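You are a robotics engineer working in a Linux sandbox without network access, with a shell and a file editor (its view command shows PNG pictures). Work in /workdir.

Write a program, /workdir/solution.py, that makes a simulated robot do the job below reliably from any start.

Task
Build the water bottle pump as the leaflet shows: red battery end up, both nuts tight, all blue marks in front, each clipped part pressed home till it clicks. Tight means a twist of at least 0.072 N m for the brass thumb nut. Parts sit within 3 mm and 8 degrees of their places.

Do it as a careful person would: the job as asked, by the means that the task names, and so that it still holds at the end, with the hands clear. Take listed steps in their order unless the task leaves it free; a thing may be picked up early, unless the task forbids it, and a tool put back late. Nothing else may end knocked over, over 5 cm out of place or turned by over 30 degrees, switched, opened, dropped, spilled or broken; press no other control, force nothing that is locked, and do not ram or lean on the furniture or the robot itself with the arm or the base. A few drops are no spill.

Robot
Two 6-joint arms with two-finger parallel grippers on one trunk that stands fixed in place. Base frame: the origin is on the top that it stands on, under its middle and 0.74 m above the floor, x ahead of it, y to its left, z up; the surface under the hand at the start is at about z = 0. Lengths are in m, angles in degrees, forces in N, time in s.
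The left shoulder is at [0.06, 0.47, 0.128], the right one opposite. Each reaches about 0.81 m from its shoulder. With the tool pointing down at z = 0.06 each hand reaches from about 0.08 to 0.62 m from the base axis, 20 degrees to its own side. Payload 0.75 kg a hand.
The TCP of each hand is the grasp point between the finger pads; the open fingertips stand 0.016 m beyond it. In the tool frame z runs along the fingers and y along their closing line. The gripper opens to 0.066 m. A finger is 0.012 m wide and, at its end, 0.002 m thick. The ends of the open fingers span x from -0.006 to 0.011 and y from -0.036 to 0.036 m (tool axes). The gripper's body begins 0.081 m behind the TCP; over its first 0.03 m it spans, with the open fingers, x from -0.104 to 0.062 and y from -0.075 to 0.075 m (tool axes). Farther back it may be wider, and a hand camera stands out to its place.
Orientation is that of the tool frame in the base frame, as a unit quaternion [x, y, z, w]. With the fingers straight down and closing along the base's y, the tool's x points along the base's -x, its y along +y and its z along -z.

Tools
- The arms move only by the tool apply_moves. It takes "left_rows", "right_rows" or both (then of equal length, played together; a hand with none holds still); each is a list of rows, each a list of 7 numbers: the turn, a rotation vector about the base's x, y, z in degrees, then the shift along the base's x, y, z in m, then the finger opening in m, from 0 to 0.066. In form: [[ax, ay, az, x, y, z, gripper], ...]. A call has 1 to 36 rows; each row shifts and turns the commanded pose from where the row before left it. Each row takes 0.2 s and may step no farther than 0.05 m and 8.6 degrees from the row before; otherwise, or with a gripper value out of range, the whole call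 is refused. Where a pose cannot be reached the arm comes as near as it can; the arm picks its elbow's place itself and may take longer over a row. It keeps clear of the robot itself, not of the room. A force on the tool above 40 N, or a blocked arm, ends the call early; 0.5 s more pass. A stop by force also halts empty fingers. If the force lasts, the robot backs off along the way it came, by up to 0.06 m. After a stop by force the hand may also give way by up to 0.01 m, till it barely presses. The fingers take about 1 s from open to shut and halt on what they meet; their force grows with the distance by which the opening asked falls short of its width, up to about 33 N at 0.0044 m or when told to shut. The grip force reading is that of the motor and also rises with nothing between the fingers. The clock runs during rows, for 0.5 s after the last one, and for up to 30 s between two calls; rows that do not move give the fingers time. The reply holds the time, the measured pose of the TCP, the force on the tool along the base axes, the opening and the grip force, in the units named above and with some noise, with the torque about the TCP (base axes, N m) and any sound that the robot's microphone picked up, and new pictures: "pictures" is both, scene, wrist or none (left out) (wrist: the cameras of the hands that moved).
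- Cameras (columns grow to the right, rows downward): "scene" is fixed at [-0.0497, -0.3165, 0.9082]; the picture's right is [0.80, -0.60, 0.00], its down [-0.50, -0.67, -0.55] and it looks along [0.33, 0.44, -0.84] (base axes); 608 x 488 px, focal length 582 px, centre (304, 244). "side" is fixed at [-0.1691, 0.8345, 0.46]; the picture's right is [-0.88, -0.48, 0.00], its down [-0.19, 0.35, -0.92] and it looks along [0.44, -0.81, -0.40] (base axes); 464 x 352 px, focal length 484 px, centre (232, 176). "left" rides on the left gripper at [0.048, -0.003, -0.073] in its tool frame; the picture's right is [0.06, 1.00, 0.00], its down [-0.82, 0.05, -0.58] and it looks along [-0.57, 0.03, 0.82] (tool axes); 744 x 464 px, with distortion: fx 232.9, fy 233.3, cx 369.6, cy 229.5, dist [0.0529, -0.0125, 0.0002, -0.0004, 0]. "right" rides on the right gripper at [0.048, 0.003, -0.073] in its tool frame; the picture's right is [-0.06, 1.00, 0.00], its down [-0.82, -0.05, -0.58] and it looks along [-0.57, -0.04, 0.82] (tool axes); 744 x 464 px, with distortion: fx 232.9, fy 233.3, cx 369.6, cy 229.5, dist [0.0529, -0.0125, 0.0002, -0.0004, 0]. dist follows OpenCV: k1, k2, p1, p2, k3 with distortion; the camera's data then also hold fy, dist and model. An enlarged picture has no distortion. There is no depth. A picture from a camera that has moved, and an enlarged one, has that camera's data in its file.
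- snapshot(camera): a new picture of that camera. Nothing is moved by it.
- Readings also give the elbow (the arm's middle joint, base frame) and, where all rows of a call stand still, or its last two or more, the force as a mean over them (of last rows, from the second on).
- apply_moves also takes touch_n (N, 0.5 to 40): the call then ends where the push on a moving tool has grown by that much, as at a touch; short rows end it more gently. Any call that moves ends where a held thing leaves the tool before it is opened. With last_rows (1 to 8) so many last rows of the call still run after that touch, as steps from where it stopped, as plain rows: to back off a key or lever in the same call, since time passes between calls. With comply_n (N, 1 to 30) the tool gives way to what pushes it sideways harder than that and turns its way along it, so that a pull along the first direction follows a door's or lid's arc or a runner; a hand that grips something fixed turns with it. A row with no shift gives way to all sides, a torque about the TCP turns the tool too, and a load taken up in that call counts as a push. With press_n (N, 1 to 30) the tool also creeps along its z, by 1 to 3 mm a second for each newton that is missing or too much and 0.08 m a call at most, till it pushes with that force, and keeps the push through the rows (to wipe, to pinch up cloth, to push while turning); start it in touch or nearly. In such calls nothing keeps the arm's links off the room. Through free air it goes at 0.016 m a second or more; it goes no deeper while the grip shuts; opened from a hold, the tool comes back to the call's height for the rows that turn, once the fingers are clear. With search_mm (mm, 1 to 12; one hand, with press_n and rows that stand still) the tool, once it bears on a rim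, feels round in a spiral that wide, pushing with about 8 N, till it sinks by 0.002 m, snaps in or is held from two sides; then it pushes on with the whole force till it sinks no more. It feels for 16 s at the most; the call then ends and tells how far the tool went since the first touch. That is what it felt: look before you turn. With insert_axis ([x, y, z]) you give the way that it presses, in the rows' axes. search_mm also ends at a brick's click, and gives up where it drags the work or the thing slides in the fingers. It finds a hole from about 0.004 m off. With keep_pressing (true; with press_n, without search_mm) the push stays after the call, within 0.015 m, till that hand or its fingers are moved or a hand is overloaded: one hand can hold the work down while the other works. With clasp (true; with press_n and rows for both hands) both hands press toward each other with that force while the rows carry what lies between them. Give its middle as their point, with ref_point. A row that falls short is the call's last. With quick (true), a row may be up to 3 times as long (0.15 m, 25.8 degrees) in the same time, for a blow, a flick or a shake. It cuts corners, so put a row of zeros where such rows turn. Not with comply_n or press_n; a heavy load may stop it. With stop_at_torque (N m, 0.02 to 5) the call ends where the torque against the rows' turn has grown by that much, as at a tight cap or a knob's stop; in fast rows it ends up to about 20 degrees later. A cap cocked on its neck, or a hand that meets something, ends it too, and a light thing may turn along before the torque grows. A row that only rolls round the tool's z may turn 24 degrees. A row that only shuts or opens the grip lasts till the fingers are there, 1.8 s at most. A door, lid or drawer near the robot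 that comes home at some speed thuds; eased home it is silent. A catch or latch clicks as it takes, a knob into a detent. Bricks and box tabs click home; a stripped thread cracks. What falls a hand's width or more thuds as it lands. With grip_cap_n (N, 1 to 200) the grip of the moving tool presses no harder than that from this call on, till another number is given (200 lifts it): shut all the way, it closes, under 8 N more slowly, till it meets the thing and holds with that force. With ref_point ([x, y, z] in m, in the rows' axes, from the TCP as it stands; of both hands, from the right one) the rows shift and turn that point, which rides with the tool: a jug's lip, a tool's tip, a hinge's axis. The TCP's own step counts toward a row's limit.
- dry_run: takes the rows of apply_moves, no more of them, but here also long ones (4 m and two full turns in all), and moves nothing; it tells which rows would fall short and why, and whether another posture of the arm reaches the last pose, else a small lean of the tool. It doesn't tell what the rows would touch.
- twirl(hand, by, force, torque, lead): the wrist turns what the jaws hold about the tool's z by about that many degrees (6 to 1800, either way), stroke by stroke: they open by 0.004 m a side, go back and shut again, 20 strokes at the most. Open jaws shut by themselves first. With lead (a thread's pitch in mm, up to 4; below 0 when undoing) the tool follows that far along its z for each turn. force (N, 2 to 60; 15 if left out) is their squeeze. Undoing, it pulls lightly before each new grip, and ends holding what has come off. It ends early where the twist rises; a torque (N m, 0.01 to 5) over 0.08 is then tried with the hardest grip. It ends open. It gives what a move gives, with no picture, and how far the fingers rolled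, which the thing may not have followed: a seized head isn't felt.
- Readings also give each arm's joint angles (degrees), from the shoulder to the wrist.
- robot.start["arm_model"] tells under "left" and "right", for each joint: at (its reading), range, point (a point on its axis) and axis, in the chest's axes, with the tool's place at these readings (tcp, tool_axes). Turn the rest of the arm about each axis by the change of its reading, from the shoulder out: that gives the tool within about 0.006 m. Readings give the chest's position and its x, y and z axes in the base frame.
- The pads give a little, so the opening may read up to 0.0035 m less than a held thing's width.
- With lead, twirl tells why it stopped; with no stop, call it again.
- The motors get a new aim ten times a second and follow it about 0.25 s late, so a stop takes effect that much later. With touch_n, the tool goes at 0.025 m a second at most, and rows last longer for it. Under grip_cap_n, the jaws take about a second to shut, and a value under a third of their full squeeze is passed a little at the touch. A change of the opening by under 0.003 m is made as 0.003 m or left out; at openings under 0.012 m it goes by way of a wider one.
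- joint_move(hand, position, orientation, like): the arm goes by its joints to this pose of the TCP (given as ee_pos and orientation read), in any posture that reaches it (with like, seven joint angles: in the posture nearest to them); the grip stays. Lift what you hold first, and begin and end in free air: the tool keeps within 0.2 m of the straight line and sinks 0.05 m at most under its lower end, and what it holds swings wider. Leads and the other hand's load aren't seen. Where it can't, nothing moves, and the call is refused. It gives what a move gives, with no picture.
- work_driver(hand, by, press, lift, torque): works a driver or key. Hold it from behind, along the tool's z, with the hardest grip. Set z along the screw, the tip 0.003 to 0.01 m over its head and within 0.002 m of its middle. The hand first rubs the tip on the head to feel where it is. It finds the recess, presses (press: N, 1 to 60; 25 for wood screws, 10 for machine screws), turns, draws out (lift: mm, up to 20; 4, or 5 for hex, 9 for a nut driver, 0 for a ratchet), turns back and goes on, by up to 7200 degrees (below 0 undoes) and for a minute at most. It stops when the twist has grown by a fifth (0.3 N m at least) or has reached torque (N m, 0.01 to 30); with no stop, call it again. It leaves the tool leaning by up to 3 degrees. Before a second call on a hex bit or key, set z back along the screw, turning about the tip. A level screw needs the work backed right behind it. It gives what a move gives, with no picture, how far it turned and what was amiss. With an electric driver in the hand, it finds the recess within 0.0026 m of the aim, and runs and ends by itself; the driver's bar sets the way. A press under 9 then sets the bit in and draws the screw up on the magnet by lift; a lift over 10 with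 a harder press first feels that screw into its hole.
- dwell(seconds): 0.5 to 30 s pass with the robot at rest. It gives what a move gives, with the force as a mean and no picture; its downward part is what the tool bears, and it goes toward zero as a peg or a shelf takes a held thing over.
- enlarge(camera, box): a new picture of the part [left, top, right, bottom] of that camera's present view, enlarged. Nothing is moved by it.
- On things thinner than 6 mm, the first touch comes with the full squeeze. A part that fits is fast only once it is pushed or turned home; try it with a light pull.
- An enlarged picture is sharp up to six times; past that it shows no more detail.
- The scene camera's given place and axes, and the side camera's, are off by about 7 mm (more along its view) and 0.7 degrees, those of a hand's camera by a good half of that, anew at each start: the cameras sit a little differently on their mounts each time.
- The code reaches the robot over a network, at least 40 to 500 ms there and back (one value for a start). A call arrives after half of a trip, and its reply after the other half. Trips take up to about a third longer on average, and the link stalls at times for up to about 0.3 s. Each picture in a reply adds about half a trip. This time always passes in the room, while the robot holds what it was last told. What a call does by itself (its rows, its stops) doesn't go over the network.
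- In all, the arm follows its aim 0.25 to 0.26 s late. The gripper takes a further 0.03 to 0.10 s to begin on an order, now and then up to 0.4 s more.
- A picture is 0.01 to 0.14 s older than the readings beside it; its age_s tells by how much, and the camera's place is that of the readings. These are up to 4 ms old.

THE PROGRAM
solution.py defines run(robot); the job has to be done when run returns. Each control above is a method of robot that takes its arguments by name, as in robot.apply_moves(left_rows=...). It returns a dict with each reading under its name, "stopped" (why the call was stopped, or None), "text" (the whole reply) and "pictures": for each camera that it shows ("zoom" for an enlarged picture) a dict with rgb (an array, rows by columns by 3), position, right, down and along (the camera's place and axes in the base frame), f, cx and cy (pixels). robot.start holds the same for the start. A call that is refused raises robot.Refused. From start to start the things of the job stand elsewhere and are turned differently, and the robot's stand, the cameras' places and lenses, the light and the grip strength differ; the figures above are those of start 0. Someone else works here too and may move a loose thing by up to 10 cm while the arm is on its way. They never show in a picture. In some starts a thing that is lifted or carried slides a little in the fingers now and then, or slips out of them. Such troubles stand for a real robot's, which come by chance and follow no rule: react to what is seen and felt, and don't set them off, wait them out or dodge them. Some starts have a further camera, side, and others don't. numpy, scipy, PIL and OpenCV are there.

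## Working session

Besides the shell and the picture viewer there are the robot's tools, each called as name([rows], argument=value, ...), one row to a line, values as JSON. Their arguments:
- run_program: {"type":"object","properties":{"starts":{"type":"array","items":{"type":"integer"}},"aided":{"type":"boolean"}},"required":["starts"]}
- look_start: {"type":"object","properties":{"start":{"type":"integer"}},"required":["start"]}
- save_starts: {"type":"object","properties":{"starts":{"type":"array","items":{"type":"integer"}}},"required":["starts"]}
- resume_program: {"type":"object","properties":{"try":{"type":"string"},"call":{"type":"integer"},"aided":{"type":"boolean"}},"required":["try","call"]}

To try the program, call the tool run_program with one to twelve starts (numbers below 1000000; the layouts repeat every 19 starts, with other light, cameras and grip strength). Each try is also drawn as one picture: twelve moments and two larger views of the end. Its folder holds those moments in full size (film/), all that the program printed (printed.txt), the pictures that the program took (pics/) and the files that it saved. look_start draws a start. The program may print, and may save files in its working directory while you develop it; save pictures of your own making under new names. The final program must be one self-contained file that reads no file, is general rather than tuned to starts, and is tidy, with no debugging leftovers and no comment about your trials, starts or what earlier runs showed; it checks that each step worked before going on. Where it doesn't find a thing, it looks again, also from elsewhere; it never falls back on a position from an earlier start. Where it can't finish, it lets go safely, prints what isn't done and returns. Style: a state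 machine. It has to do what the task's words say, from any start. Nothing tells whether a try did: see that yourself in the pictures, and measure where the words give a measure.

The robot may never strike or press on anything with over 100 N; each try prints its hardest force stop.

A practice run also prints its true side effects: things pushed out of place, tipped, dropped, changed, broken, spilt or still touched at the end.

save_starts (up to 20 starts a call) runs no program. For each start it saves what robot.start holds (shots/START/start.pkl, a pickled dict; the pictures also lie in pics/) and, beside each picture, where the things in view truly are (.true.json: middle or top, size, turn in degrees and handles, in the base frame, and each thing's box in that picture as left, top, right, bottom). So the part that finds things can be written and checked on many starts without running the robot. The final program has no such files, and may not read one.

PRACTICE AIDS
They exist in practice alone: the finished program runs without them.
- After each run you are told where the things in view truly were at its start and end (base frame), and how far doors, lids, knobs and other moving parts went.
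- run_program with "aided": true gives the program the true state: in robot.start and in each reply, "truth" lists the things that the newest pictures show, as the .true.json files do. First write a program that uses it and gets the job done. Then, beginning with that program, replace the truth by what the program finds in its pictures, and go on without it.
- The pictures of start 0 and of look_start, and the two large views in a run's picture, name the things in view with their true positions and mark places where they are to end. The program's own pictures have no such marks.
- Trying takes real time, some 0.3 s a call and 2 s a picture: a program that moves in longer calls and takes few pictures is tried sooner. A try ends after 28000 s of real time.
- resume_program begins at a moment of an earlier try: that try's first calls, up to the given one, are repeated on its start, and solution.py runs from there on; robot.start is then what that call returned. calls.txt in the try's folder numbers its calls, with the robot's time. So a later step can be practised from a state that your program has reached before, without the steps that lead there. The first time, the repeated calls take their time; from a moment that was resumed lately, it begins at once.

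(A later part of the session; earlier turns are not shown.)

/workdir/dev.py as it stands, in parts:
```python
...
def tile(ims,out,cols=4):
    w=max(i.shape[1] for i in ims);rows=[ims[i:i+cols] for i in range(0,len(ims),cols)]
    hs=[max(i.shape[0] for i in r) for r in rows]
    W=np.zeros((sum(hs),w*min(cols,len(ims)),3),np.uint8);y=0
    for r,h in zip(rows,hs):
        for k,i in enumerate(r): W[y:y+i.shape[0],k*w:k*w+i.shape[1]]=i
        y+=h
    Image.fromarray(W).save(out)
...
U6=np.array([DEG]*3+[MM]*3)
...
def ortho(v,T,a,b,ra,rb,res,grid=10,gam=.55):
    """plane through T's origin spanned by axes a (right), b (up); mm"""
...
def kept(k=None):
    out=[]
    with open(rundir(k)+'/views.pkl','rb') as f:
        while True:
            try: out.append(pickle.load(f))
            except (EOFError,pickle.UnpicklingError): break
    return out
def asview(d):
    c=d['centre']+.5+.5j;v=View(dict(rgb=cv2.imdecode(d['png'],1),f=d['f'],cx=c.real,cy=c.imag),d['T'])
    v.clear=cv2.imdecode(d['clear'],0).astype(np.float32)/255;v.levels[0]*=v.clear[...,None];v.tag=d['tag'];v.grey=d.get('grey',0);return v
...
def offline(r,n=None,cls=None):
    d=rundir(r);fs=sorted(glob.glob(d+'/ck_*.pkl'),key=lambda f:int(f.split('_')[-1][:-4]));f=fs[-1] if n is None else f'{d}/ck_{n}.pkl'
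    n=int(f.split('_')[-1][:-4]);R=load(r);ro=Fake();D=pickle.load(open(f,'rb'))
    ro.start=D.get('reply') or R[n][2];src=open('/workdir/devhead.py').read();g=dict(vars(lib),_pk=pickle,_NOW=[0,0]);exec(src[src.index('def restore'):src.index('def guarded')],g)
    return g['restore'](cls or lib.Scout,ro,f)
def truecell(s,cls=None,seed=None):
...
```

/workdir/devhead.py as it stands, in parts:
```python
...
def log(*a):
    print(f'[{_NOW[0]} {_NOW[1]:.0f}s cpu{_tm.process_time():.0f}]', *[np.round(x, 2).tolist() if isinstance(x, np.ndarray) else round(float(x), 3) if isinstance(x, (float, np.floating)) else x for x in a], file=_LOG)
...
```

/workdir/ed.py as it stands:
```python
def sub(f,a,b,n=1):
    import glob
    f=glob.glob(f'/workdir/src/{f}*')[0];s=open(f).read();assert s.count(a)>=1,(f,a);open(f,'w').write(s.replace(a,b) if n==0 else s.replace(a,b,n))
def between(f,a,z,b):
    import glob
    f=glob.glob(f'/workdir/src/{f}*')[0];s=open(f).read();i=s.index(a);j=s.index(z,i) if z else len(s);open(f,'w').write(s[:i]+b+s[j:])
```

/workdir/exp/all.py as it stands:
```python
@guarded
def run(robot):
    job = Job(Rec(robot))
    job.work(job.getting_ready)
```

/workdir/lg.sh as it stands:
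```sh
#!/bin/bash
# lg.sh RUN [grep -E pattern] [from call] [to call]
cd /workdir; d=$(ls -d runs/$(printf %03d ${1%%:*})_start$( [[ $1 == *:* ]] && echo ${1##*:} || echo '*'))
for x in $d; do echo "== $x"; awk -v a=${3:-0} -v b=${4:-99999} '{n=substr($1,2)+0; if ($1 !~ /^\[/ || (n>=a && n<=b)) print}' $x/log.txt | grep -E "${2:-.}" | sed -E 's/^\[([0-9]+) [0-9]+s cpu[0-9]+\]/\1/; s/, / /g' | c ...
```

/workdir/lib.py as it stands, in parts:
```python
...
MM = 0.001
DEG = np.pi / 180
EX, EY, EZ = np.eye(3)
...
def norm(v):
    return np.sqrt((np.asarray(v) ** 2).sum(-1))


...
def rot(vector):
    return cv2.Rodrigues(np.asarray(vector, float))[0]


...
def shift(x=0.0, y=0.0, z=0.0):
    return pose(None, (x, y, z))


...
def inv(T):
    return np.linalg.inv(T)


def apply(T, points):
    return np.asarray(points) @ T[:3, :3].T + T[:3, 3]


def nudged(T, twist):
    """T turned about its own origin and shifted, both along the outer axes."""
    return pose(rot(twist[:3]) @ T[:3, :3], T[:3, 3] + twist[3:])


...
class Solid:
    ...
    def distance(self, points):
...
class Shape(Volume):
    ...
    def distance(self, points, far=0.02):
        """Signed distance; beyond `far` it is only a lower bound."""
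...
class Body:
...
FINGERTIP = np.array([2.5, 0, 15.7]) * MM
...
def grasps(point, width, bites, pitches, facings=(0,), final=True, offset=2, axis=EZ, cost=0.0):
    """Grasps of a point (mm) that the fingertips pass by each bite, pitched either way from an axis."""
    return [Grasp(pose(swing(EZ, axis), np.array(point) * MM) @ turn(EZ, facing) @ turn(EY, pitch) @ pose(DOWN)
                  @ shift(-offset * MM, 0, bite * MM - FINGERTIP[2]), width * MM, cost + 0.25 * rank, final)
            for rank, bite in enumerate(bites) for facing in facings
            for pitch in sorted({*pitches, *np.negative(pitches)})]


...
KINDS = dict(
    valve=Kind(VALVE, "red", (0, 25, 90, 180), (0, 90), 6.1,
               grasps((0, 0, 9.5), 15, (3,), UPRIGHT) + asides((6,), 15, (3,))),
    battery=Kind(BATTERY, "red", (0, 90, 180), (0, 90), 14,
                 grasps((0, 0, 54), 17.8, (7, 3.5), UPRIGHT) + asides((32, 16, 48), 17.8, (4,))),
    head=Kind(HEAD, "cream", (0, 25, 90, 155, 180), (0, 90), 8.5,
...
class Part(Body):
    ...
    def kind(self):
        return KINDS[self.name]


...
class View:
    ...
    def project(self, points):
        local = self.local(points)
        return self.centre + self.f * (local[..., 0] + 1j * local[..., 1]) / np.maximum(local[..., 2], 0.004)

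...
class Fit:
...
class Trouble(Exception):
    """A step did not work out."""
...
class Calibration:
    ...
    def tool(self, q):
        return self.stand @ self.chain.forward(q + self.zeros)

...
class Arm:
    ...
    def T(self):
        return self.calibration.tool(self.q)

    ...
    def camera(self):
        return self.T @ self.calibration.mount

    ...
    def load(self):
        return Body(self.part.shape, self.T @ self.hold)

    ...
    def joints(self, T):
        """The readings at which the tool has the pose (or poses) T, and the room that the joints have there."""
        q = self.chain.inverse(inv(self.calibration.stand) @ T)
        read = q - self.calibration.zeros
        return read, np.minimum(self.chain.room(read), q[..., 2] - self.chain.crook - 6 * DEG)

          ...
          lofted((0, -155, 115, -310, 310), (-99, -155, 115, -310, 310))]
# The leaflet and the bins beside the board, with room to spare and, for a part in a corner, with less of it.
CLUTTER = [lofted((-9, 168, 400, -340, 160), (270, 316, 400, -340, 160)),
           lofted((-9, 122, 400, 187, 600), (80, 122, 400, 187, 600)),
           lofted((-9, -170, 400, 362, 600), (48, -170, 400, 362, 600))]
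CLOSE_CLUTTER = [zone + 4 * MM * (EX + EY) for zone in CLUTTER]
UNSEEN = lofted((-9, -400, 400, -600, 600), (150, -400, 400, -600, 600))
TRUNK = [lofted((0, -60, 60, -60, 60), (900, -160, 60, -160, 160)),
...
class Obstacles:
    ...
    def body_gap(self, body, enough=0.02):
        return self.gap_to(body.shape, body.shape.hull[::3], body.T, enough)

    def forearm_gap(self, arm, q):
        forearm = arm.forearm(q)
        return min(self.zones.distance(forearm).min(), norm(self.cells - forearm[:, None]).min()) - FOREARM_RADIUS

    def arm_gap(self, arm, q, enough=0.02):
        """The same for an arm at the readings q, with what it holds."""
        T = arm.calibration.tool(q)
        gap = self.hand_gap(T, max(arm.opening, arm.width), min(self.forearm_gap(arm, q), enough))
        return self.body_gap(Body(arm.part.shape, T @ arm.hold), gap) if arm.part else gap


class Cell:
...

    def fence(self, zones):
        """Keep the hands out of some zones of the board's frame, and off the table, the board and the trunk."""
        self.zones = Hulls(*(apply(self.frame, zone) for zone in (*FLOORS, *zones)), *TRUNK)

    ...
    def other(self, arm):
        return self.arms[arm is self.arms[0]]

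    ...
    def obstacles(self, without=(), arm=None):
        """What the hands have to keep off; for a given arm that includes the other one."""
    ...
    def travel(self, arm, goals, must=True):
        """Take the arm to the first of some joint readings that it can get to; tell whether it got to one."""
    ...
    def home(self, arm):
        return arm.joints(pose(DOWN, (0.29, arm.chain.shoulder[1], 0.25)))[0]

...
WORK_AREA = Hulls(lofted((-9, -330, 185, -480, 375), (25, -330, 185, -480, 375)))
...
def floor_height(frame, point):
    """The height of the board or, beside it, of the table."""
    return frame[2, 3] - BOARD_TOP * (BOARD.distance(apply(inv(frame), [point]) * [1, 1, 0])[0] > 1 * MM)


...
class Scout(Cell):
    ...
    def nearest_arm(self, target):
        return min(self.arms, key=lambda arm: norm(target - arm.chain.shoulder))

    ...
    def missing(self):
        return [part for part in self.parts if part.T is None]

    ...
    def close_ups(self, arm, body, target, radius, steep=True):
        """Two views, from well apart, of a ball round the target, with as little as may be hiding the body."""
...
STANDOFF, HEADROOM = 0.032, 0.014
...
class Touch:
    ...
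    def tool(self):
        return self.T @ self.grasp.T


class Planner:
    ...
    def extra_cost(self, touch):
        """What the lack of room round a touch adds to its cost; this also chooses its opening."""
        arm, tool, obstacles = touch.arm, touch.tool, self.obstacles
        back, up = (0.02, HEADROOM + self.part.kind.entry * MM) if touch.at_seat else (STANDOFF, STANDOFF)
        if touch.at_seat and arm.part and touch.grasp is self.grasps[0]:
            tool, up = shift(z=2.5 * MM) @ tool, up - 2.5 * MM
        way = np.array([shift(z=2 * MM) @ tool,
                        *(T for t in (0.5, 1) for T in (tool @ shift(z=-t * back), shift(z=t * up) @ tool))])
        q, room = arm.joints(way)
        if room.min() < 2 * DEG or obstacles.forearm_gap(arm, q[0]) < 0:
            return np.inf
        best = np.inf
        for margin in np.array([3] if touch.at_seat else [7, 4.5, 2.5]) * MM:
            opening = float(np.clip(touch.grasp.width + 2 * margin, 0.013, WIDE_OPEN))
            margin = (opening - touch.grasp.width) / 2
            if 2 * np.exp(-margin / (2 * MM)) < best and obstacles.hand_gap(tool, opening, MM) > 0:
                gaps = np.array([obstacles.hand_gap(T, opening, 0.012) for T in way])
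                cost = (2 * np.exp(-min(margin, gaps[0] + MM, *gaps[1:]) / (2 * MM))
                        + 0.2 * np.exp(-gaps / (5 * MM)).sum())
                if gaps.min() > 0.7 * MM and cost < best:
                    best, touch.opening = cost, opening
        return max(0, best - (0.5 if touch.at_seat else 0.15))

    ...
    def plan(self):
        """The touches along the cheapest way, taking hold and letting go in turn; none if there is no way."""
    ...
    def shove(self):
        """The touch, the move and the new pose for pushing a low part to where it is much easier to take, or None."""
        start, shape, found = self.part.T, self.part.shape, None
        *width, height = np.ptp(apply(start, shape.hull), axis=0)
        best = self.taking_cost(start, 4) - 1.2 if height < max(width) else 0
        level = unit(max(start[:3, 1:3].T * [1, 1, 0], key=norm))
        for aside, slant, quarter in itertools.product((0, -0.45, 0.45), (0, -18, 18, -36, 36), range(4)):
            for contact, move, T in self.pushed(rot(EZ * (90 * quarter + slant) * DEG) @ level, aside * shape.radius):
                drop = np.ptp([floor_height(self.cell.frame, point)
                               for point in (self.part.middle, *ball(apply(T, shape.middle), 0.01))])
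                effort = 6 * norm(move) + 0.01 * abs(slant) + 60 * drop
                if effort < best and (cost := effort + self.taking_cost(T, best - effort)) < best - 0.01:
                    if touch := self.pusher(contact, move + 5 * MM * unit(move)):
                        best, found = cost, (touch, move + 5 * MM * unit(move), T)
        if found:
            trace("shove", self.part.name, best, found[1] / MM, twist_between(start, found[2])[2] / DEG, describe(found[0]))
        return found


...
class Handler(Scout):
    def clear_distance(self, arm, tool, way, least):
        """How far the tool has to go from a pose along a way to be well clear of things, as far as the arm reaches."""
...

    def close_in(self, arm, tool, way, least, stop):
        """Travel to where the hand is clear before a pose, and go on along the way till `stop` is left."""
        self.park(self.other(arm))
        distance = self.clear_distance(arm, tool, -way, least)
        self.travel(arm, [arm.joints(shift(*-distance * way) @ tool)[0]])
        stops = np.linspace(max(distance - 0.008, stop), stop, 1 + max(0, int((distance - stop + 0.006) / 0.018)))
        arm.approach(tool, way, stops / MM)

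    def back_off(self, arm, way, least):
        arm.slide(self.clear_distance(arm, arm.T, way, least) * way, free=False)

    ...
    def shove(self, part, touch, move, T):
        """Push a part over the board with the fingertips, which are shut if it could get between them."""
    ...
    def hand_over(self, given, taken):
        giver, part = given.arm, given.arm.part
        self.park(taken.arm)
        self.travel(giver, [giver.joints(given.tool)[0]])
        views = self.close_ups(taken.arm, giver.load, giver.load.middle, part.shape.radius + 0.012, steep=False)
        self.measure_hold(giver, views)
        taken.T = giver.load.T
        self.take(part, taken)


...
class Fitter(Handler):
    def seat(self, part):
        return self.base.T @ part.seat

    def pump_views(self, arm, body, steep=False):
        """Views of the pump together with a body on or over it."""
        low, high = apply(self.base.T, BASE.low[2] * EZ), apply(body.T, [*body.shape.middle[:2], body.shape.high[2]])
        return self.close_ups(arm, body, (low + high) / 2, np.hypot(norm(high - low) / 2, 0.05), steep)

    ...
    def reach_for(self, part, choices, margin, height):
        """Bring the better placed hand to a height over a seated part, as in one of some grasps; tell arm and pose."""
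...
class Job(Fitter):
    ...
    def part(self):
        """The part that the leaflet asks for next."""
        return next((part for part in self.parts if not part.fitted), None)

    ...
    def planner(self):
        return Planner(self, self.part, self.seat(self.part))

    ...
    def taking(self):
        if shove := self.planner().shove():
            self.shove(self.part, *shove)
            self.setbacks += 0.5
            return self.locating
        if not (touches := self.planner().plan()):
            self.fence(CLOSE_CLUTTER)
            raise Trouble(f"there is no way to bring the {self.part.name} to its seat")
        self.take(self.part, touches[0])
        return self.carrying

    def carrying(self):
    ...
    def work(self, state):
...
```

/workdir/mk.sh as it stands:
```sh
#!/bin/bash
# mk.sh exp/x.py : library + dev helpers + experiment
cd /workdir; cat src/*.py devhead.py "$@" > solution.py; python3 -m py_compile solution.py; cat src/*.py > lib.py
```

```bash
cd /workdir; export OMP_NUM_THREADS=1 OPENBLAS_NUM_THREADS=1; python3 - <<'E'
from dev import *
import time
lib.trace=lambda *a:print(*a)
c=offline('47:111',239,lib.Job);p=c.planner();T=p.plan();t=T[0];arm=t.arm;arm.opening=t.opening
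way=t.tool[:3,2]
print('q',arm.q/DEG, 'other',c.other(arm).q/DEG, c.home(c.other(arm))/DEG)
d=c.clear_distance(arm,t.tool,-way,STANDOFF);print(d)
O=c.obstacles(arm=arm)
for dd in np.arange(0,.13,.008):
    q,room=arm.joints(shift(*-dd*way)@t.tool);print(round(dd,3),q/DEG,round(room/DEG,1),round(O.arm_gap(arm,q)/MM,1),round(O.forearm_gap(arm,q)/MM,1))
print(O.arm_gap(arm,arm.q))
E
```

```text
plan motor 1.8315025841853152 l(26,11 t45@-7 x@-7 p45 c0.0 o7.0) l(34,9 t45@-89 x@91 p45 c0.0 o3.0)
q [ -67.09   -6.73  127.27   26.83   39.08 -126.01] other [  1.67 -26.43 111.     0.38  92.33   1.35] [  1.48 -26.48 111.36   0.49  92.4    1.33]
0.12
0.0 [-79.07  16.86 123.13  64.23  47.85  58.26] 37.8 3.3 6.8
0.008 [-79.99  15.76 123.35  63.01  48.74  59.02] 38.7 1.2 1.2
0.016 [-80.92  14.69 123.53  61.81  49.68  59.77] 39.7 0.3 0.3
0.024 [-81.86  13.63 123.67  60.63  50.65  60.5 ] 40.7 0.3 0.3
0.032 [-82.81  12.59 123.76  59.49  51.66  61.21] 41.7 0.4 0.4
0.04 [-83.77  11.57 123.81  58.37  52.7   61.9 ] 42.7 0.5 0.5
0.048 [-84.73  10.58 123.81  57.28  53.78  62.56] 43.8 0.6 0.6
0.056 [-85.7    9.61 123.77  56.23  54.89  63.2 ] 44.9 0.7 0.7
0.064 [-86.68   8.67 123.69  55.21  56.04  63.81] 46.0 0.7 0.7
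0.072 [-87.66   7.76 123.56  54.22  57.21  64.39] 47.2 0.8 0.8
0.08 [-88.65   6.87 123.4   53.27  58.42  64.95] 48.4 0.9 0.9
0.088 [-89.64   6.02 123.18  52.36  59.65  65.47] 49.6 1.0 1.0
0.096 [-90.64   5.19 122.93  51.48  60.9   65.97] 50.9 1.1 1.1
0.104 [-91.64   4.4  122.63  50.63  62.19  66.44] 52.2 1.2 1.2
0.112 [-92.64   3.65 122.3   49.83  63.49  66.87] 53.5 1.2 1.2
0.12 [-93.65   2.92 121.91  49.05  64.81  67.29] 54.8 1.3 1.3
0.128 [-94.66   2.24 121.49  48.32  66.16  67.67] 56.2 -2.5 1.4
0.02
```

```bash
cd /workdir; cat tru.py; grep -n -A8 '^class Fit' src/d_vision.py; ls shots | tr '\n' ' '; python3 - <<'E'
import glob,re,pickle,numpy as np
# displacements by "someone"
for f in sorted(glob.glob('runs/0[34]*_start*/log.txt')):
    if int(f[5:8]) not in (37,40,44,45,47): continue
    d=f[:-8];L=open(f).read().split('\n')
    first=None
    cks=sorted(int(x.split('_')[-1][:-4]) for x in glob.glob(d+'/ck_*.pkl'))
    touched=set();cur=None
    for i,l in enumerate(L):
        m=re.match(r'\[(\d+) ',l)
        if not m: continue
        n=int(m[1])
        if 'STATE going_on' in l: cur=None
        if 'gripped' in l or ' shove ' in l: cur='t'
        if 'was not where' in l and cur is None:
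            try:
                a=pickle.load(open(f'{d}/ck_{max(k for k in cks if k<n)}.pkl','rb'));b=pickle.load(open(f'{d}/ck_{n}.pkl','rb'))
            except Exception as e: continue
            k=next(j for j,p in enumerate(a['parts']) if not p['fitted'])
            A,B=a['parts'][k]['T'],b['parts'][k]['T']
            if A is None or B is None: continue
            print(d[5:].replace('_start',':'),a['parts'][k]['name'],(A[:3,3]*1000).round(),((B-A)[:3,3]*1000).round(),round(np.linalg.norm((B-A)[:2,3])*1000),round(np.degrees(np.arccos(min(1,A[:3,2]@B[:3,2])))))
E
```

```text
import json,glob,sys
def things(s):
    out={}
    for f in sorted(glob.glob(f'/workdir/shots/{s}/pics/*.true.json')):
        for t in json.load(open(f))['things']:
            out[(t['name'],tuple(t['centre']))]=t
    return [out[k] for k in sorted(out)]
if __name__=='__main__':
    for s in sys.argv[1:]:
        print('start',s)
        for t in things(s): print('  ',{k:v for k,v in t.items() if k!='box'})
187:class Fit:
188-    T: np.ndarray
189-    score: float
190-    count: int
191-    spread: np.ndarray
192-    views: int = 1
193-
194-
195-def refine(sights, start, prior, spread, widths=(1.5, 1.2, 0.8, 0.5, 0.3, 0.2)):
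0 1 10 11 12 13 14 15 16 17 18 19 2 3 4 5 6 7 8 9 037:55 head [364. 334.  10.] [ 72. -44.   0.] 84 16
037:61 lid [ 336. -107.    9.] [ 28. -97.  -1.] 101 1
037:66 spout [ 442. -165.   15.] [-403.  538.  -14.] 672 103
037:66 spout [ 40. 373.   1.] [190. -18.  14.] 190 95
037:66 spout [229. 355.  15.] [ 161. -127.   -8.] 205 87
040:85 motor [375. 143.  20.] [ 78. -19.  -2.] 80 60
044:89 valve [267. 330.  10.] [ 46. -58.  -1.] 74 1
044:91 head [178. 271.   6.] [-40.  52.   0.] 66 25
044:93 head [349. 336.   9.] [ 40. -51.   1.] 65 12
045:101 valve [212. 206.   9.] [ 13. -67.  -1.] 68 2
045:104 nut [242. -62.   9.] [90. 46.  2.] 101 10
045:71 ring [ 256. -154.    7.] [62. -8.  2.] 63 16
045:99 head [265. 112.  10.] [-14.  56.   2.] 58 9
047:105 nut [ 243. -114.    9.] [26. 58.  9.] 64 4
047:108 ring [ 330. -118.    9.] [68. 71.  1.] 98 1
047:109 lid [324. -72.   8.] [  4. -92.   0.] 92 1
047:110 shell [ 354. -230.   41.] [-13.  58.  -1.] 60 120
047:114 key [ 168. -168.    1.] [-37.  66.  -3.] 76 29
```

```bash
cd /workdir; export OMP_NUM_THREADS=1 OPENBLAS_NUM_THREADS=1; cat > fake.py <<'E'
"""Kinematic stand-in for the whole job: planner, routes and looks are real; moves are perfect, vision is truth + noise."""
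from dev import *
import sys,time,types
LOG=[]
def tr(*a):
    if a[0] in('STATE','TROUBLE','plan','shove'): LOG.append(' '.join(str(round(float(x),2)) if isinstance(x,(float,np.floating)) else str(x) for x in a))
lib.trace=tr;lib.checkpoint=lambda *a:''
def follow(s,path,speed=0): s.q=s.goal=s.aim=path[-1];s.lessons=0;s.astray=False;s.width=s.width if s.part else s.opening
def slide(s,move,speed=0,first=np.zeros(6),point=FINGERTIP,free=True):
    T=nudged(s.T,first*[1,1,1,0,0,0]);T=shift(*(apply(s.T,point)+move+first[3:]-apply(T,point)))@T
    q,room=s.joints(T)
    if room<-5*DEG: raise Trouble('fallen short (fake)')
    s.q=s.aim=q;s.lessons+=free
def grip(s,o,wait=True): s.opening=o;s.width=o or s.expect-MM
A=lib.Arm;A.follow=follow;A.slide=slide;A.grip=grip;A.relax=lambda s:None;A.wait=lambda s,t:None
A.view=lambda s,p:types.SimpleNamespace(eye=s.camera[:3,3])
A.roll_to=lambda s,*a,**k:None
lib.fit_part=lambda views,shape,T,*a,**k:Fit(T,.7,100,None)
class Sim(lib.Job):
    def take(s,part,touch): touch.arm.expect=touch.grasp.width;super().take(part,touch)
    def inspect(s,part):
        r=s.rng
        if part is s.victim:
            s.victim=None;O=s.obstacles([part])
            for _ in range(200):
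                T=shift(*rot(EZ*r.uniform(0,6.3))@EX*r.uniform(.055,.1))@part.T;m=apply(T,part.shape.middle);H=apply(T,part.shape.hull)
                T=shift(z=max(floor_height(s.frame,p)-p[2] for p in H[::3]))@T
                if O.body_gap(Body(part.shape,shift(z=15*MM)@T),.02)>s.berth and O.body_gap(Body(part.shape,shift(z=4*MM)@T),.02)>2*MM and WORK_AREA.distance(apply(inv(s.frame),[m])*[1,1,0])[0]<0:
                    part.T=T;LOG.append(f'MOVED {part.name} {m/MM}');break
        if not hasattr(part,'true') or part.T is not part.seen: part.true=part.T
        s.close_ups(s.nearest_arm(part.middle),part,part.middle,part.shape.radius+.012)
        part.T=part.seen=shift(*r.normal(size=3)*[1,1,.5]*MM*.6+s.bias*norm(part.middle-s.frame[:3,3]))@part.true
        part.mark_seen=part.T[2,0]<.5
    def measure_hold(s,arm,views=()):
        arm.hold=nudged(shift(*FINGERTIP),s.rng.normal(size=6)*[.3,1.5,.3,.6,.1,.6]*U6)@shift(*-FINGERTIP)@arm.hold
    def measure_pump(s,*a): return True
    def sink(s,arm,point,place,enough=0): arm.slide(place-apply(arm.T,point),free=False);return 0
    def press(s,arm,T,forces): arm.heard='snap' if len(forces)>3 or s.rng.random()<.3 else ''
    def screw_down(s,part):
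        arm,_=s.reach_for(part,part.kind.grasps[:1],4.5*MM,5*MM);s.back_off(arm,EZ,.025);return True
    def examine(s,arm,part):
        s.pump_views(arm,Body(part.shape,s.seat(part)),steep=part.name=='spout')
        if norm((part.T-s.seat(part))[:3,3])>.006: return False
        part.T=s.seat(part);return True
def make(seed):
    c=truecell(seed%19,Sim,seed);c.rng=r=np.random.default_rng(seed);c.last_seen=c.frame[:3,3];c.bias=r.normal(size=3)*[.012,.012,.003];c.berth=.008
    for a in c.arms: a.aim=a.goal=a.q
    loose=[p for p in c.parts if p.name not in('spacer','circuit','battery')]
    c.victim=loose[r.integers(len(loose))] if r.random()<.6 else None
    return c
if __name__=='__main__':
    import io,contextlib
    os.makedirs('fk',exist_ok=True)
    for seed in eval(sys.argv[1]):
        LOG.clear();t=time.time();c=make(seed)
        if c.missing(): print(seed,'missing',[p.name for p in c.missing()]);continue
        out=io.StringIO()
        with contextlib.redirect_stdout(out): c.work(c.locating)
        open(f'fk/{seed}.txt','w').write('\n'.join(LOG))
        T=[l for l in LOG if l.startswith(('TROUBLE','MOVED','shove'))];T=[' '.join(l.split()[:2]) if l.startswith('shove') else l[-70:] for l in T]
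        print(seed,seed%19,f'{time.time()-t:.0f}s','OK' if not c.part else 'FAIL '+c.part.name,'; '.join(f'{l} x{T.count(l)}' for l in dict.fromkeys(T)),flush=True)
E
(timeout 560 python3 fake.py "range(0,6)" > fk0.log 2>&1 & timeout 560 python3 fake.py "range(11,17)" > fk1.log 2>&1; wait); cat fk0.log fk1.log
```

```text
0 0 53s OK TROUBLE the left arm has no clear way x1; MOVED head [352.49 348.03  20.05] x1
1 1 58s OK shove shell x1
2 2 43s OK MOVED nut [ 316.   -166.48   14.  ] x1
3 3 47s OK MOVED valve [323.88 368.72  17.  ] x1
4 4 49s OK MOVED nut [ 324.81 -183.04   14.  ] x1; shove shell x1
5 5 49s OK MOVED key [ 226.16 -272.15   16.  ] x1
11 11 67s OK MOVED nut [313.85  15.71  14.  ] x1
12 12 54s OK MOVED shell [466.21 -46.96  38.  ] x1
13 13 44s OK MOVED head [346.12 272.88  20.  ] x1
14 14 55s OK 
15 15 93s OK shove spout x1; MOVED key [ 332.05 -177.63   16.  ] x1
16 16 56s OK MOVED valve [455.48 182.83  17.  ] x1; shove shell x1
```

```bash
cd /workdir; export OMP_NUM_THREADS=1 OPENBLAS_NUM_THREADS=1; grep -B3 -A3 TROUBLE fk/0.txt | cut -c1-250; python3 - <<'E'
from dev import *
c=offline('47:106',181,lib.Job)
K=[k for k in kept('47:106') if k['tag'][0]=='identify']
ims=[]
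vs=[asview(v) for k in K for v in k['views']]
print(len(vs))
for v in (vs[2],vs[3],vs[-1],vs[8]):
    im=(255*(v.rgb/255.)**.7).astype(np.uint8).copy()
    for z in CLUTTER:
        P=apply(c.frame,z)
        from scipy.spatial import ConvexHull
        for i in range(8):
            for j in range(i):
                if bin(i^j).count('1')==1:
                    L=np.linspace(P[i],P[j],200);L=L[apply(inv(v.T),L)[:,2]>.03]
                    for p in v.project(L):
                        if 0<=p.real<im.shape[1] and 0<=p.imag<im.shape[0]: im[int(p.imag),int(p.real)]=(255,255,0)
    s=760/im.shape[1];ims.append(cv2.resize(im,None,fx=s,fy=s))
tile(ims,'v/a.png',2)
E
```

```text
plan valve 0.11 held l(35,9 t2@96 x@90 p2 c0 o3.0)
STATE releasing valve 
STATE checking valve 
TROUBLE the left arm has no clear way
STATE recovering valve 
STATE checking valve 
STATE going_on valve 
10
```

View /workdir/v/a.png

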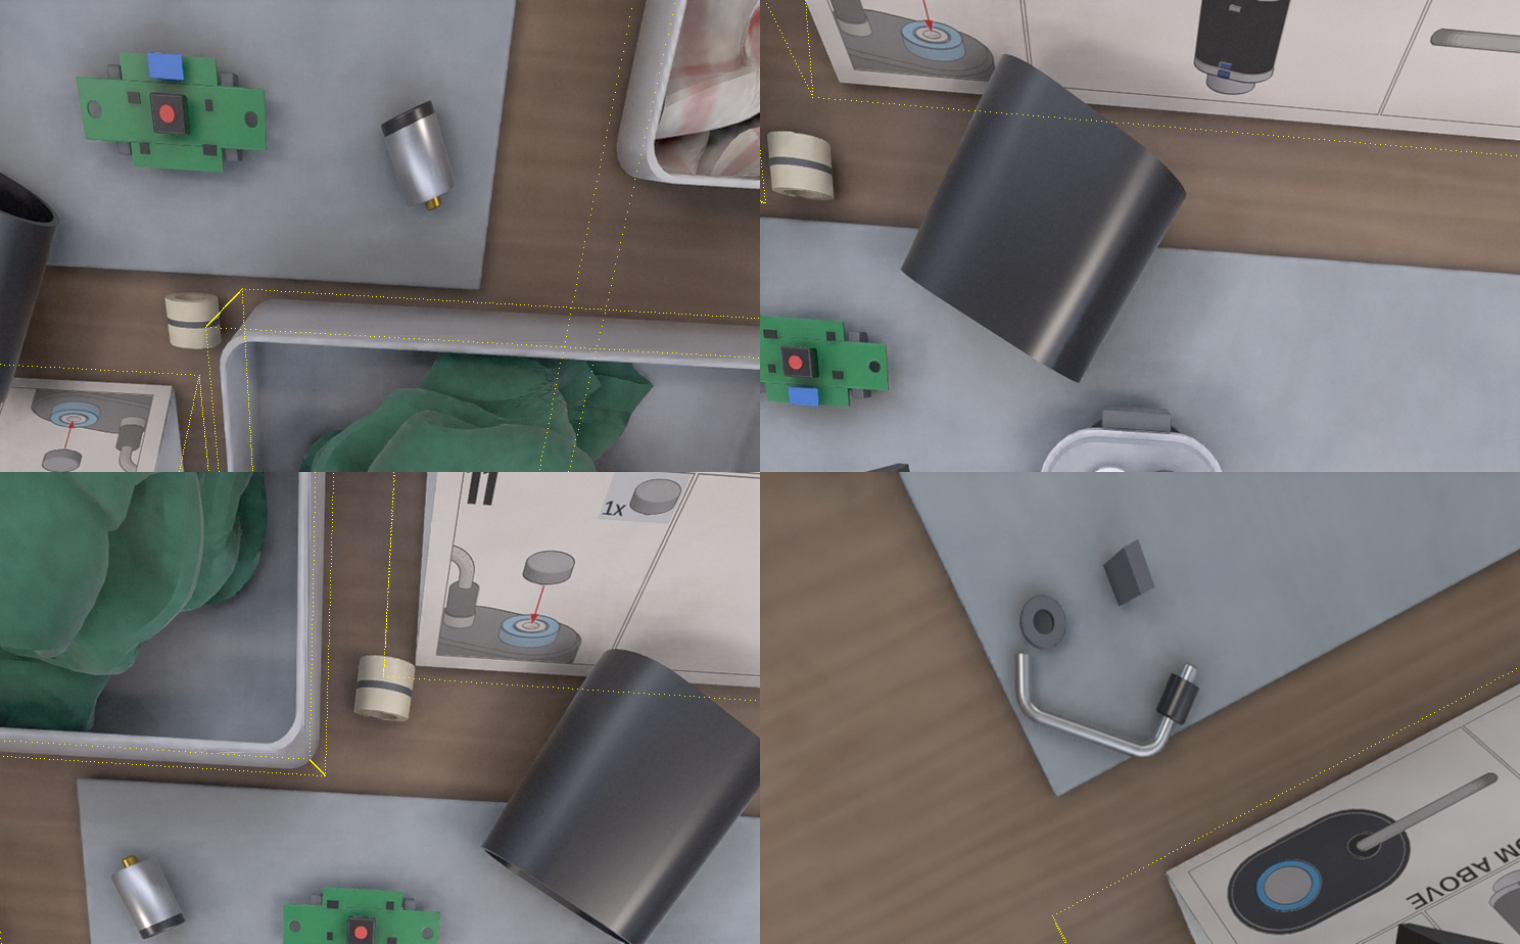

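```bash
cd /workdir; export OMP_NUM_THREADS=1 OPENBLAS_NUM_THREADS=1; python3 - <<'E'
from dev import *
ims=[]
for r in ('47:105','47:107','47:108','47:110','47:112','47:113','45:99','45:101','45:104','45:100'):
    K=next(k for k in kept(r) if k['tag'][0]=='identify');F=K['tag'][2]
    v=asview(K['views'][2])
    ims.append(ortho(v,F@shift(z=-.009),-EY,EX,(-220,-110),(110,220),.35,10))
tile(ims,'v/a.png',5)
E
```

```text
(no output)
```

View /workdir/v/a.png

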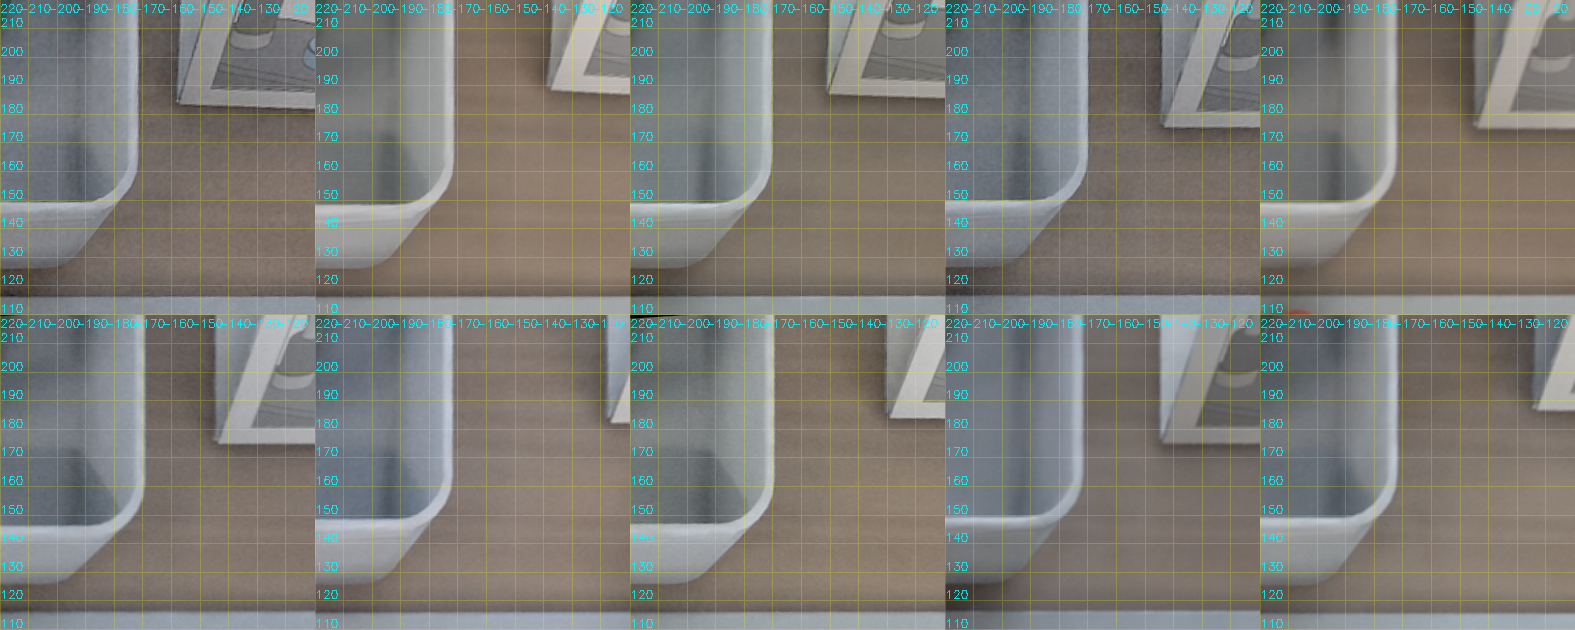

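```bash
cd /workdir; export OMP_NUM_THREADS=1 OPENBLAS_NUM_THREADS=1; python3 - <<'E'
from ed import *
sub('f_','''# The leaflet and the bins beside the board, with room to spare and, for a part in a corner, with less of it.''','''# The leaflet and the bins beside the board, with room to spare.''')
sub('f_','''CLOSE_CLUTTER = [zone + 4 * MM * (EX + EY) for zone in CLUTTER]
''','')
sub('f_','''    def fence(self, zones):
        """Keep the hands out of some zones of the board's frame, and off the table, the board and the trunk."""
''','''    def fence(self, zones, slack=0.0):
        """Keep the hands off table, board and trunk and, but for a slack, out of some zones of the board's frame."""
        zones = [zone + slack * np.sign(zone.mean(0) - zone) * [1, 1, 0] for zone in zones]
''')
sub('k_','''        if shove := self.planner().shove():
            self.shove(self.part, *shove)
            self.setbacks += 0.5
            return self.locating
        if not (touches := self.planner().plan()):
            self.fence(CLOSE_CLUTTER)
            raise Trouble(f"there is no way to bring the {self.part.name} to its seat")
        self.take(self.part, touches[0])
        return self.carrying
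''','''        """For a part in a corner the hands keep less room to spare."""
        for slack in (0, 4 * MM, 8 * MM):
            self.fence(CLUTTER, slack)
            if shove := self.planner().shove():
                self.shove(self.part, *shove)
                self.setbacks += 0.5
                return self.locating
            if touches := self.planner().plan():
                self.take(self.part, touches[0])
                return self.carrying
        raise Trouble(f"there is no way to bring the {self.part.name} to its seat")
''')
sub('h_','''        for aside, slant, quarter in itertools.product((0, -0.45, 0.45), (0, -18, 18, -36, 36), range(4)):
''','''        levers = (0, -0.45, 0.45) if shape.radius > 0.03 else (0,)
        for aside, slant, quarter in itertools.product(levers, (0, -18, 18, -36, 36), range(4)):
''')
sub('h_','''        if room.min() < 2 * DEG or obstacles.forearm_gap(arm, q[0]) < 0:
            return np.inf
        best = np.inf
''','''        if room.min() < 2 * DEG or obstacles.forearm_gap(arm, q[0]) < 0:
            return np.inf
        best, cramp = np.inf, 0.5 * np.exp(-min(obstacles.forearm_gap(arm, end) for end in q[-2:]) / (5 * MM))
''')
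sub('h_','''        return max(0, best - (0.5 if touch.at_seat else 0.15))''','''        return cramp + max(0, best - (0.5 if touch.at_seat else 0.15))''')
sub('i_','''    def close_in(self, arm, tool, way, least, stop):''','''    def stand_by(self, arm, tool, offset):
        """Travel to a pose but for an offset; a pose to which there is no way is shunned from then on."""
        if not self.travel(arm, [arm.joints(shift(*offset) @ tool)[0]], must=False):
            arm.snags += 3 * [tool]
            raise Trouble(f"the {arm.name} arm has no clear way")

    def close_in(self, arm, tool, way, least, stop):''')
sub('i_','''        self.travel(arm, [arm.joints(shift(*-distance * way) @ tool)[0]])
''','''        self.stand_by(arm, tool, -distance * way)
''')
sub('i_','''        self.travel(giver, [giver.joints(given.tool)[0]])
''','''        self.stand_by(giver, given.tool, np.zeros(3))
''')
E
./mk.sh exp/all.py; python3 - <<'E'
from dev import *
print({n:round(k.shape.radius*1000) for n,k in KINDS.items()})
lib.trace=lambda *a:print(*a)
for n in (161,181):
  for sl in (0,.004,.008):
    c=offline('47:106',n,lib.Job);c.fence(CLUTTER,sl);print(n,sl);c.planner().shove();c.planner().plan()
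c=offline('47:111',239,lib.Job);c.planner().plan()
E
```

```text
{'valve': 13, 'battery': 34, 'head': 21, 'motor': 26, 'spacer': 34, 'circuit': 45, 'nut': 11, 'shell': 72, 'lid': 56, 'spout': 49, 'ring': 23, 'key': 18}
161 0
plan head inf
161 0.004
plan head 3.6572387527347656 l(48,25 t15@91 x@1 p90 c0.0 o2.5) l(24,11 t0@-10 x@80 p90 c0.0 o7.0) l(24,12 t45@-100 x@80 p45 c0.0 o7.0) l(23,11 t45@-15 x@-15 p45 c0.0 o7.0) l(24,11 t0@0 x@105 p0 c0.0 o7.0) l(35,10 t0@0 x@-90 p0 c0.0 o3.0)
161 0.008
plan head 3.5131820556745237 l(48,25 t15@91 x@1 p90 c0.0 o2.5) l(24,11 t0@-10 x@80 p90 c0.0 o7.0) l(24,12 t45@-100 x@80 p45 c0.0 o7.0) l(23,11 t45@-15 x@-15 p45 c0.0 o7.0) l(24,11 t0@0 x@105 p0 c0.0 o7.0) l(35,10 t0@0 x@-90 p0 c0.0 o3.0)
181 0
plan head inf
181 0.004
plan head inf
181 0.008
plan head inf
plan motor 2.291239105932087 l(26,11 t45@-7 x@-7 p45 c0.0 o7.0) l(34,9 t45@-89 x@91 p45 c0.0 o3.0)
```

```bash
cd /workdir; export OMP_NUM_THREADS=1 OPENBLAS_NUM_THREADS=1; cat > fk_ck.py <<'E'
from fake import *
c=offline(sys.argv[1],int(sys.argv[2]),Sim);c.rng=np.random.default_rng(0);c.bias=0;c.victim=None
Sim.going_on=lambda s:None
c.work(getattr(c,sys.argv[3]));print('\n'.join(l[:260] for l in LOG if not l.startswith('STATE')))
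E
python3 fk_ck.py 47:111 239 taking; python3 fk_ck.py 47:106 161 taking; mkdir -p mc; cp lib.py dev.py fake.py tru.py mc/; cd mc; (python3 fake.py "range(20,70)" > fk0.log 2>&1 & python3 fake.py "range(70,120)" > fk1.log 2>&1; wait); echo done
```

```text
Not finished (the left arm has no clear way). Not fitted: motor, spacer, spacer, circuit, nut, nut, shell, lid, spout, ring, key
plan motor 2.29 l(26,11 t45@-7 x@-7 p45 c0.0 o7.0) l(34,9 t45@-89 x@91 p45 c0.0 o3.0)
TROUBLE the left arm has no clear way
plan motor 3.06 l(26,11 t45@-7 x@173 p45 c0.0 o7.0) l(34,10 t45@-89 x@-89 p45 c0.0 o3.0)
plan motor 1.46 held l(34,10 t46@-89 x@-89 p46 c0 o3.0)
Not finished (None). Not fitted: head, motor, spacer, spacer, circuit, nut, nut, shell, lid, spout, ring, key
plan head inf
plan head 3.66 l(48,25 t15@91 x@1 p90 c0.0 o2.5) l(24,11 t0@-10 x@80 p90 c0.0 o7.0) l(24,12 t45@-100 x@80 p45 c0.0 o7.0) l(23,11 t45@-15 x@-15 p45 c0.0 o7.0) l(24,11 t0@0 x@105 p0 c0.0 o7.0) l(35,10 t0@0 x@-90 p0 c0.0 o3.0)
plan head 2.76 held l(24,11 t0@69 x@80 p90 c0 o7.0) l(24,12 t45@-100 x@80 p45 c0.0 o7.0) l(23,11 t45@-15 x@-15 p45 c0.0 o7.0) l(24,11 t0@0 x@105 p0 c0.0 o7.0) l(35,10 t0@0 x@-90 p0 c0.0 o3.0)
plan head 1.85 l(24,12 t45@-100 x@80 p45 c0.0 o7.0) l(23,11 t45@-15 x@-15 p45 c0.0 o7.0) l(24,11 t0@0 x@105 p0 c0.0 o7.0) l(35,10 t0@0 x@-90 p0 c0.0 o3.0)
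plan head 1.42 held l(23,11 t46@-15 x@-15 p46 c0 o7.0) l(24,11 t0@0 x@105 p0 c0.0 o7.0) l(35,10 t0@0 x@-90 p0 c0.0 o3.0)
plan head 0.13 l(24,11 t0@140 x@120 p0 c0.0 o7.0) l(35,10 t0@0 x@-90 p0 c0.0 o3.0)
plan head 0.09 held l(35,10 t0@-46 x@-90 p0 c0 o3.0)
Still running in the background as job /tmp/bash_jobs.1000/9cc21c32eb97 (pid 9001).
```

```bash
cd /workdir/mc; cat fk?.log | wc -l; cat fk?.log | grep -E 'FAIL|TROUBLE|Error|missing' | cut -c1-250
```

```text
67
93 17 57s OK shove shell x1; TROUBLE the shell is held so that its seat is out of reach x1; MOVED key [ 257.43 -131.28   17.  ] x1
100 5 59s OK MOVED shell [454.61  26.05  38.  ] x1; shove shell x1; TROUBLE the right arm has no clear way x1
```

```bash
cd /workdir; W=200 ./lg.sh 47:110 . 384 402 | head -40; W=200 ./lg.sh 47:112 'STATE|plan|TROU|gripped|hold|inspect' 415 480 | head -40; W=170 ./lg.sh 47:112 . 640 662 | head -40; W=200 ./lg.sh 47:116 . 218 230 | head -20
```

```text
== runs/047_start110
384 pump 0.644 596 [-0.0 0.0 -0.16 0.21 -0.28 -0.36] [0.0 0.0 -0.6 0.02 0.39 0.19]
384 RESULT circuit 0.581 [0.11 -0.02 -0.12 -0.38 -0.59 0.12]
384 STATE going_on circuit 
384 STATE locating nut 
388 inspect nut 0.752 [0.74 0.75 0.75] [-0.11 -0.97 -1.54] [0.0 -0.0 1.0]
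388 STATE taking nut 
388 plan nut 0.624 l(25,-9 t0@-12 x@-15 p0 c0.0 o7.0) l(34,11 t0@0 x@180 p0 c0.0 o3.0)
391   approach 24.0 [-1.7 -1.1 3.08] [-0.33 0.11 0.04] [0.9 -0.8 0.5]
392 last look nut 0.582 126 [0.0 0.02 0.0 -0.43 0.36 0.36]
393   approach 15.0 [0.49 -2.22 7.44] [-0.57 0.0 0.05] [0.5 -4.4 1.4]
393 TROUBLE the left hand has met something
393 STATE recovering nut 
394    > dwell {'seconds': 0.5} None []
395    > dwell {'seconds': 0.5} None []
395 STATE locating nut 
400 inspect nut 0.705 [0.69 0.71 0.7] [0.56 -0.34 -0.07] [0.0 0.0 1.0]
400 STATE taking nut 
400 plan nut 0.742 l(25,-9 t0@67 x@77 p0 c0.0 o7.0) l(34,11 t0@0 x@180 p0 c0.0 o3.0)
== runs/047_start112
416 inspect nut 0.751 [0.76 0.76 0.74] [0.48 -0.53 -0.15] [0.0 0.0 1.0]
416 STATE taking nut 
416 plan nut 1.417 r(24,-13 t0@64 x@-120 p0 c0.0 o7.0) r(17,-1 t0@0 x@150 p0 c0.0 o7.0) l(17,-1 t0@0 x@180 p0 c0.0 o7.0) l(35,6 t0@0 x@91 p0 c0.0 o3.0)
424 gripped 12.8 14.5 33.1
426 hold nut [1.0 0.99 0.87] 0.63 73 [0.34 0.37 -0.0 0.91 0.04 -0.09] 12.8
426 STATE carrying nut 
426 plan nut 1.418 held r(17,-1 t0@34 x@165 p0 c0 o7.0) l(17,-1 t0@0 x@180 p0 c0.0 o7.0) l(35,6 t0@0 x@91 p0 c0.0 o3.0)
427 TROUBLE stopped in row 8 (right hand): the held thing left the tool; the commanded pose is now the measured one
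427 STATE recovering nut 
429 STATE locating nut 
436 inspect nut 0.811 [0.82 0.85 0.83] [0.12 0.02 -4.67] [-1.0 -0.0 -0.0]
436 STATE taking nut 
436 plan nut 3.552 l(21,-5 t0@-75 x@105 p90 c0.0 o7.0) l(24,11 t0@-30 x@60 p90 c0.0 o7.0) l(25,12 t50@-120 x@60 p40 c0.0 o7.0) l(25,12 t40@-135 x@-135 p40 c0.0 o7.0) l(24,11 t0@0 x@180 p0 c0.0 o7.0) l
446 gripped 12.5 14.5 33.1
448 hold nut [1.0 1.0 0.87] 0.675 57 [-0.03 -0.08 -0.03 -0.18 0.1 -1.17] 12.5
448 STATE carrying nut 
448 plan nut 3.432 held l(24,11 t1@62 x@60 p91 c0 o7.0) l(25,12 t50@-120 x@60 p40 c0.0 o7.0) l(25,12 t40@-135 x@-135 p40 c0.0 o7.0) l(24,11 t0@0 x@180 p0 c0.0 o7.0) l(35,6 t0@0 x@91 p0 c0.0 o3.0)
451 hold nut [1.0 0.96 0.83] 0.739 57 [0.0 -0.34 -0.06 0.08 0.01 -0.16] 12.5
459 STATE locating nut 
463 inspect nut 0.777 [0.79 0.78 0.79] [-0.25 0.49 -0.12] [-1.0 0.0 -0.0]
463 STATE taking nut 
463 plan nut 2.628 l(25,12 t40@-121 x@-121 p50 c0.0 o4.5) l(25,12 t50@-120 x@60 p50 c0.0 o7.0) l(24,11 t0@0 x@180 p0 c0.0 o7.0) l(35,6 t0@0 x@91 p0 c0.0 o3.0)
472 gripped 12.5 14.5 32.9
474 hold nut [1.0 0.95 0.47] 0.745 52 [0.04 -0.17 -0.02 0.17 0.07 -0.12] 12.5
474 STATE carrying nut 
474 plan nut 3.862 held l(25,12 t40@-140 x@-140 p50 c0 o4.5) l(25,12 t50@-140 x@40 p40 c0.0 o7.0) l(25,12 t40@-135 x@-135 p40 c0.0 o7.0) l(24,11 t0@0 x@180 p0 c0.0 o7.0) l(35,6 t0@0 x@91 p0 c0.0 o3.0)
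477 hold nut [1.0 0.98 0.51] 0.687 52 [0.01 -0.05 -0.0 0.06 0.03 -0.09] 12.5
== runs/047_start112
640    > apply_moves {'stop_at_torque': 0.288} None ["right joints allow a turn about the tool's z of: [0.0 -340.0]"]
640   stroke 167.329 [0.63 0.39 2.1] [-2.8 -2.9 0.1] [0.06 -0.01 0.08] 13.0 
642   centre [0.95 0.42 2.91] 0.119 [-0.1 0.3 -1.0]
643   centre [-0.01 -0.36 2.58] 0.352 [2.6 3.7 0.9]
645    > apply_moves {'stop_at_torque': 0.288} None ["right joints allow a turn about the tool's z of: [0.0 -340.0]"]
645   stroke 167.502 [-0.02 -0.05 1.67] [0.7 0.8 2.2] [-0.14 0.08 0.06] 13.3 
647   centre [-0.01 -0.35 2.78] 0.344 [-1.5 -3.3 -0.3]
648   centre [-0.38 0.46 2.04] 0.412 [-3.3 -5.0 -1.5]
650    > apply_moves {'stop_at_torque': 0.288} None ["right joints allow a turn about the tool's z of: [0.0 -340.0]"]
650   stroke 167.487 [0.73 0.35 0.51] [3.9 4.8 8.3] [-0.11 0.08 0.05] 12.5 
652   centre [0.2 0.3 1.16] 0.168 [-1.3 -1.7 -0.8]
654    > apply_moves {'stop_at_torque': 0.288} None ["right joints allow a turn about the tool's z of: [0.0 -340.0]"]
654   stroke 167.323 [0.18 -0.2 -0.12] [-4.5 -8.8 -0.7] [0.09 -0.06 0.05] 13.3 
656   centre [15.67 -8.9 -2.29] 0.944 [2.9 -2.6 -2.1]
656 TROUBLE the fingers do not get round the nut
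656 STATE recovering nut 
657    > dwell {'seconds': 0.5} None []
658    > dwell {'seconds': 0.5} None []
659 STATE checking nut 
== runs/047_start116
219   approach 24.0 [0.41 -1.22 0.43] [-0.25 0.14 0.08] [-1.7 1.5 -0.8]
220 last look motor 0.504 186 [0.12 0.1 0.08 -0.05 -0.71 0.24]
221   approach 15.0 [-0.44 -0.09 -0.92] [-0.02 0.4 -0.45] [-1.4 2.2 -0.3]
222   approach 9.0 [0.58 0.56 0.36] [-0.19 0.45 -0.41] [-1.1 2.2 0.1]
223   approach 4.0 [0.46 -1.41 1.79] [-0.66 0.15 -0.62] [0.2 -0.7 2.0]
224 TROUBLE the left arm has fallen short
224 STATE recovering motor 
225    > dwell {'seconds': 0.5} None []
227    > dwell {'seconds': 0.5} None []
227 STATE locating motor 
228    > joint_move {'hand': 'left'} None []
```

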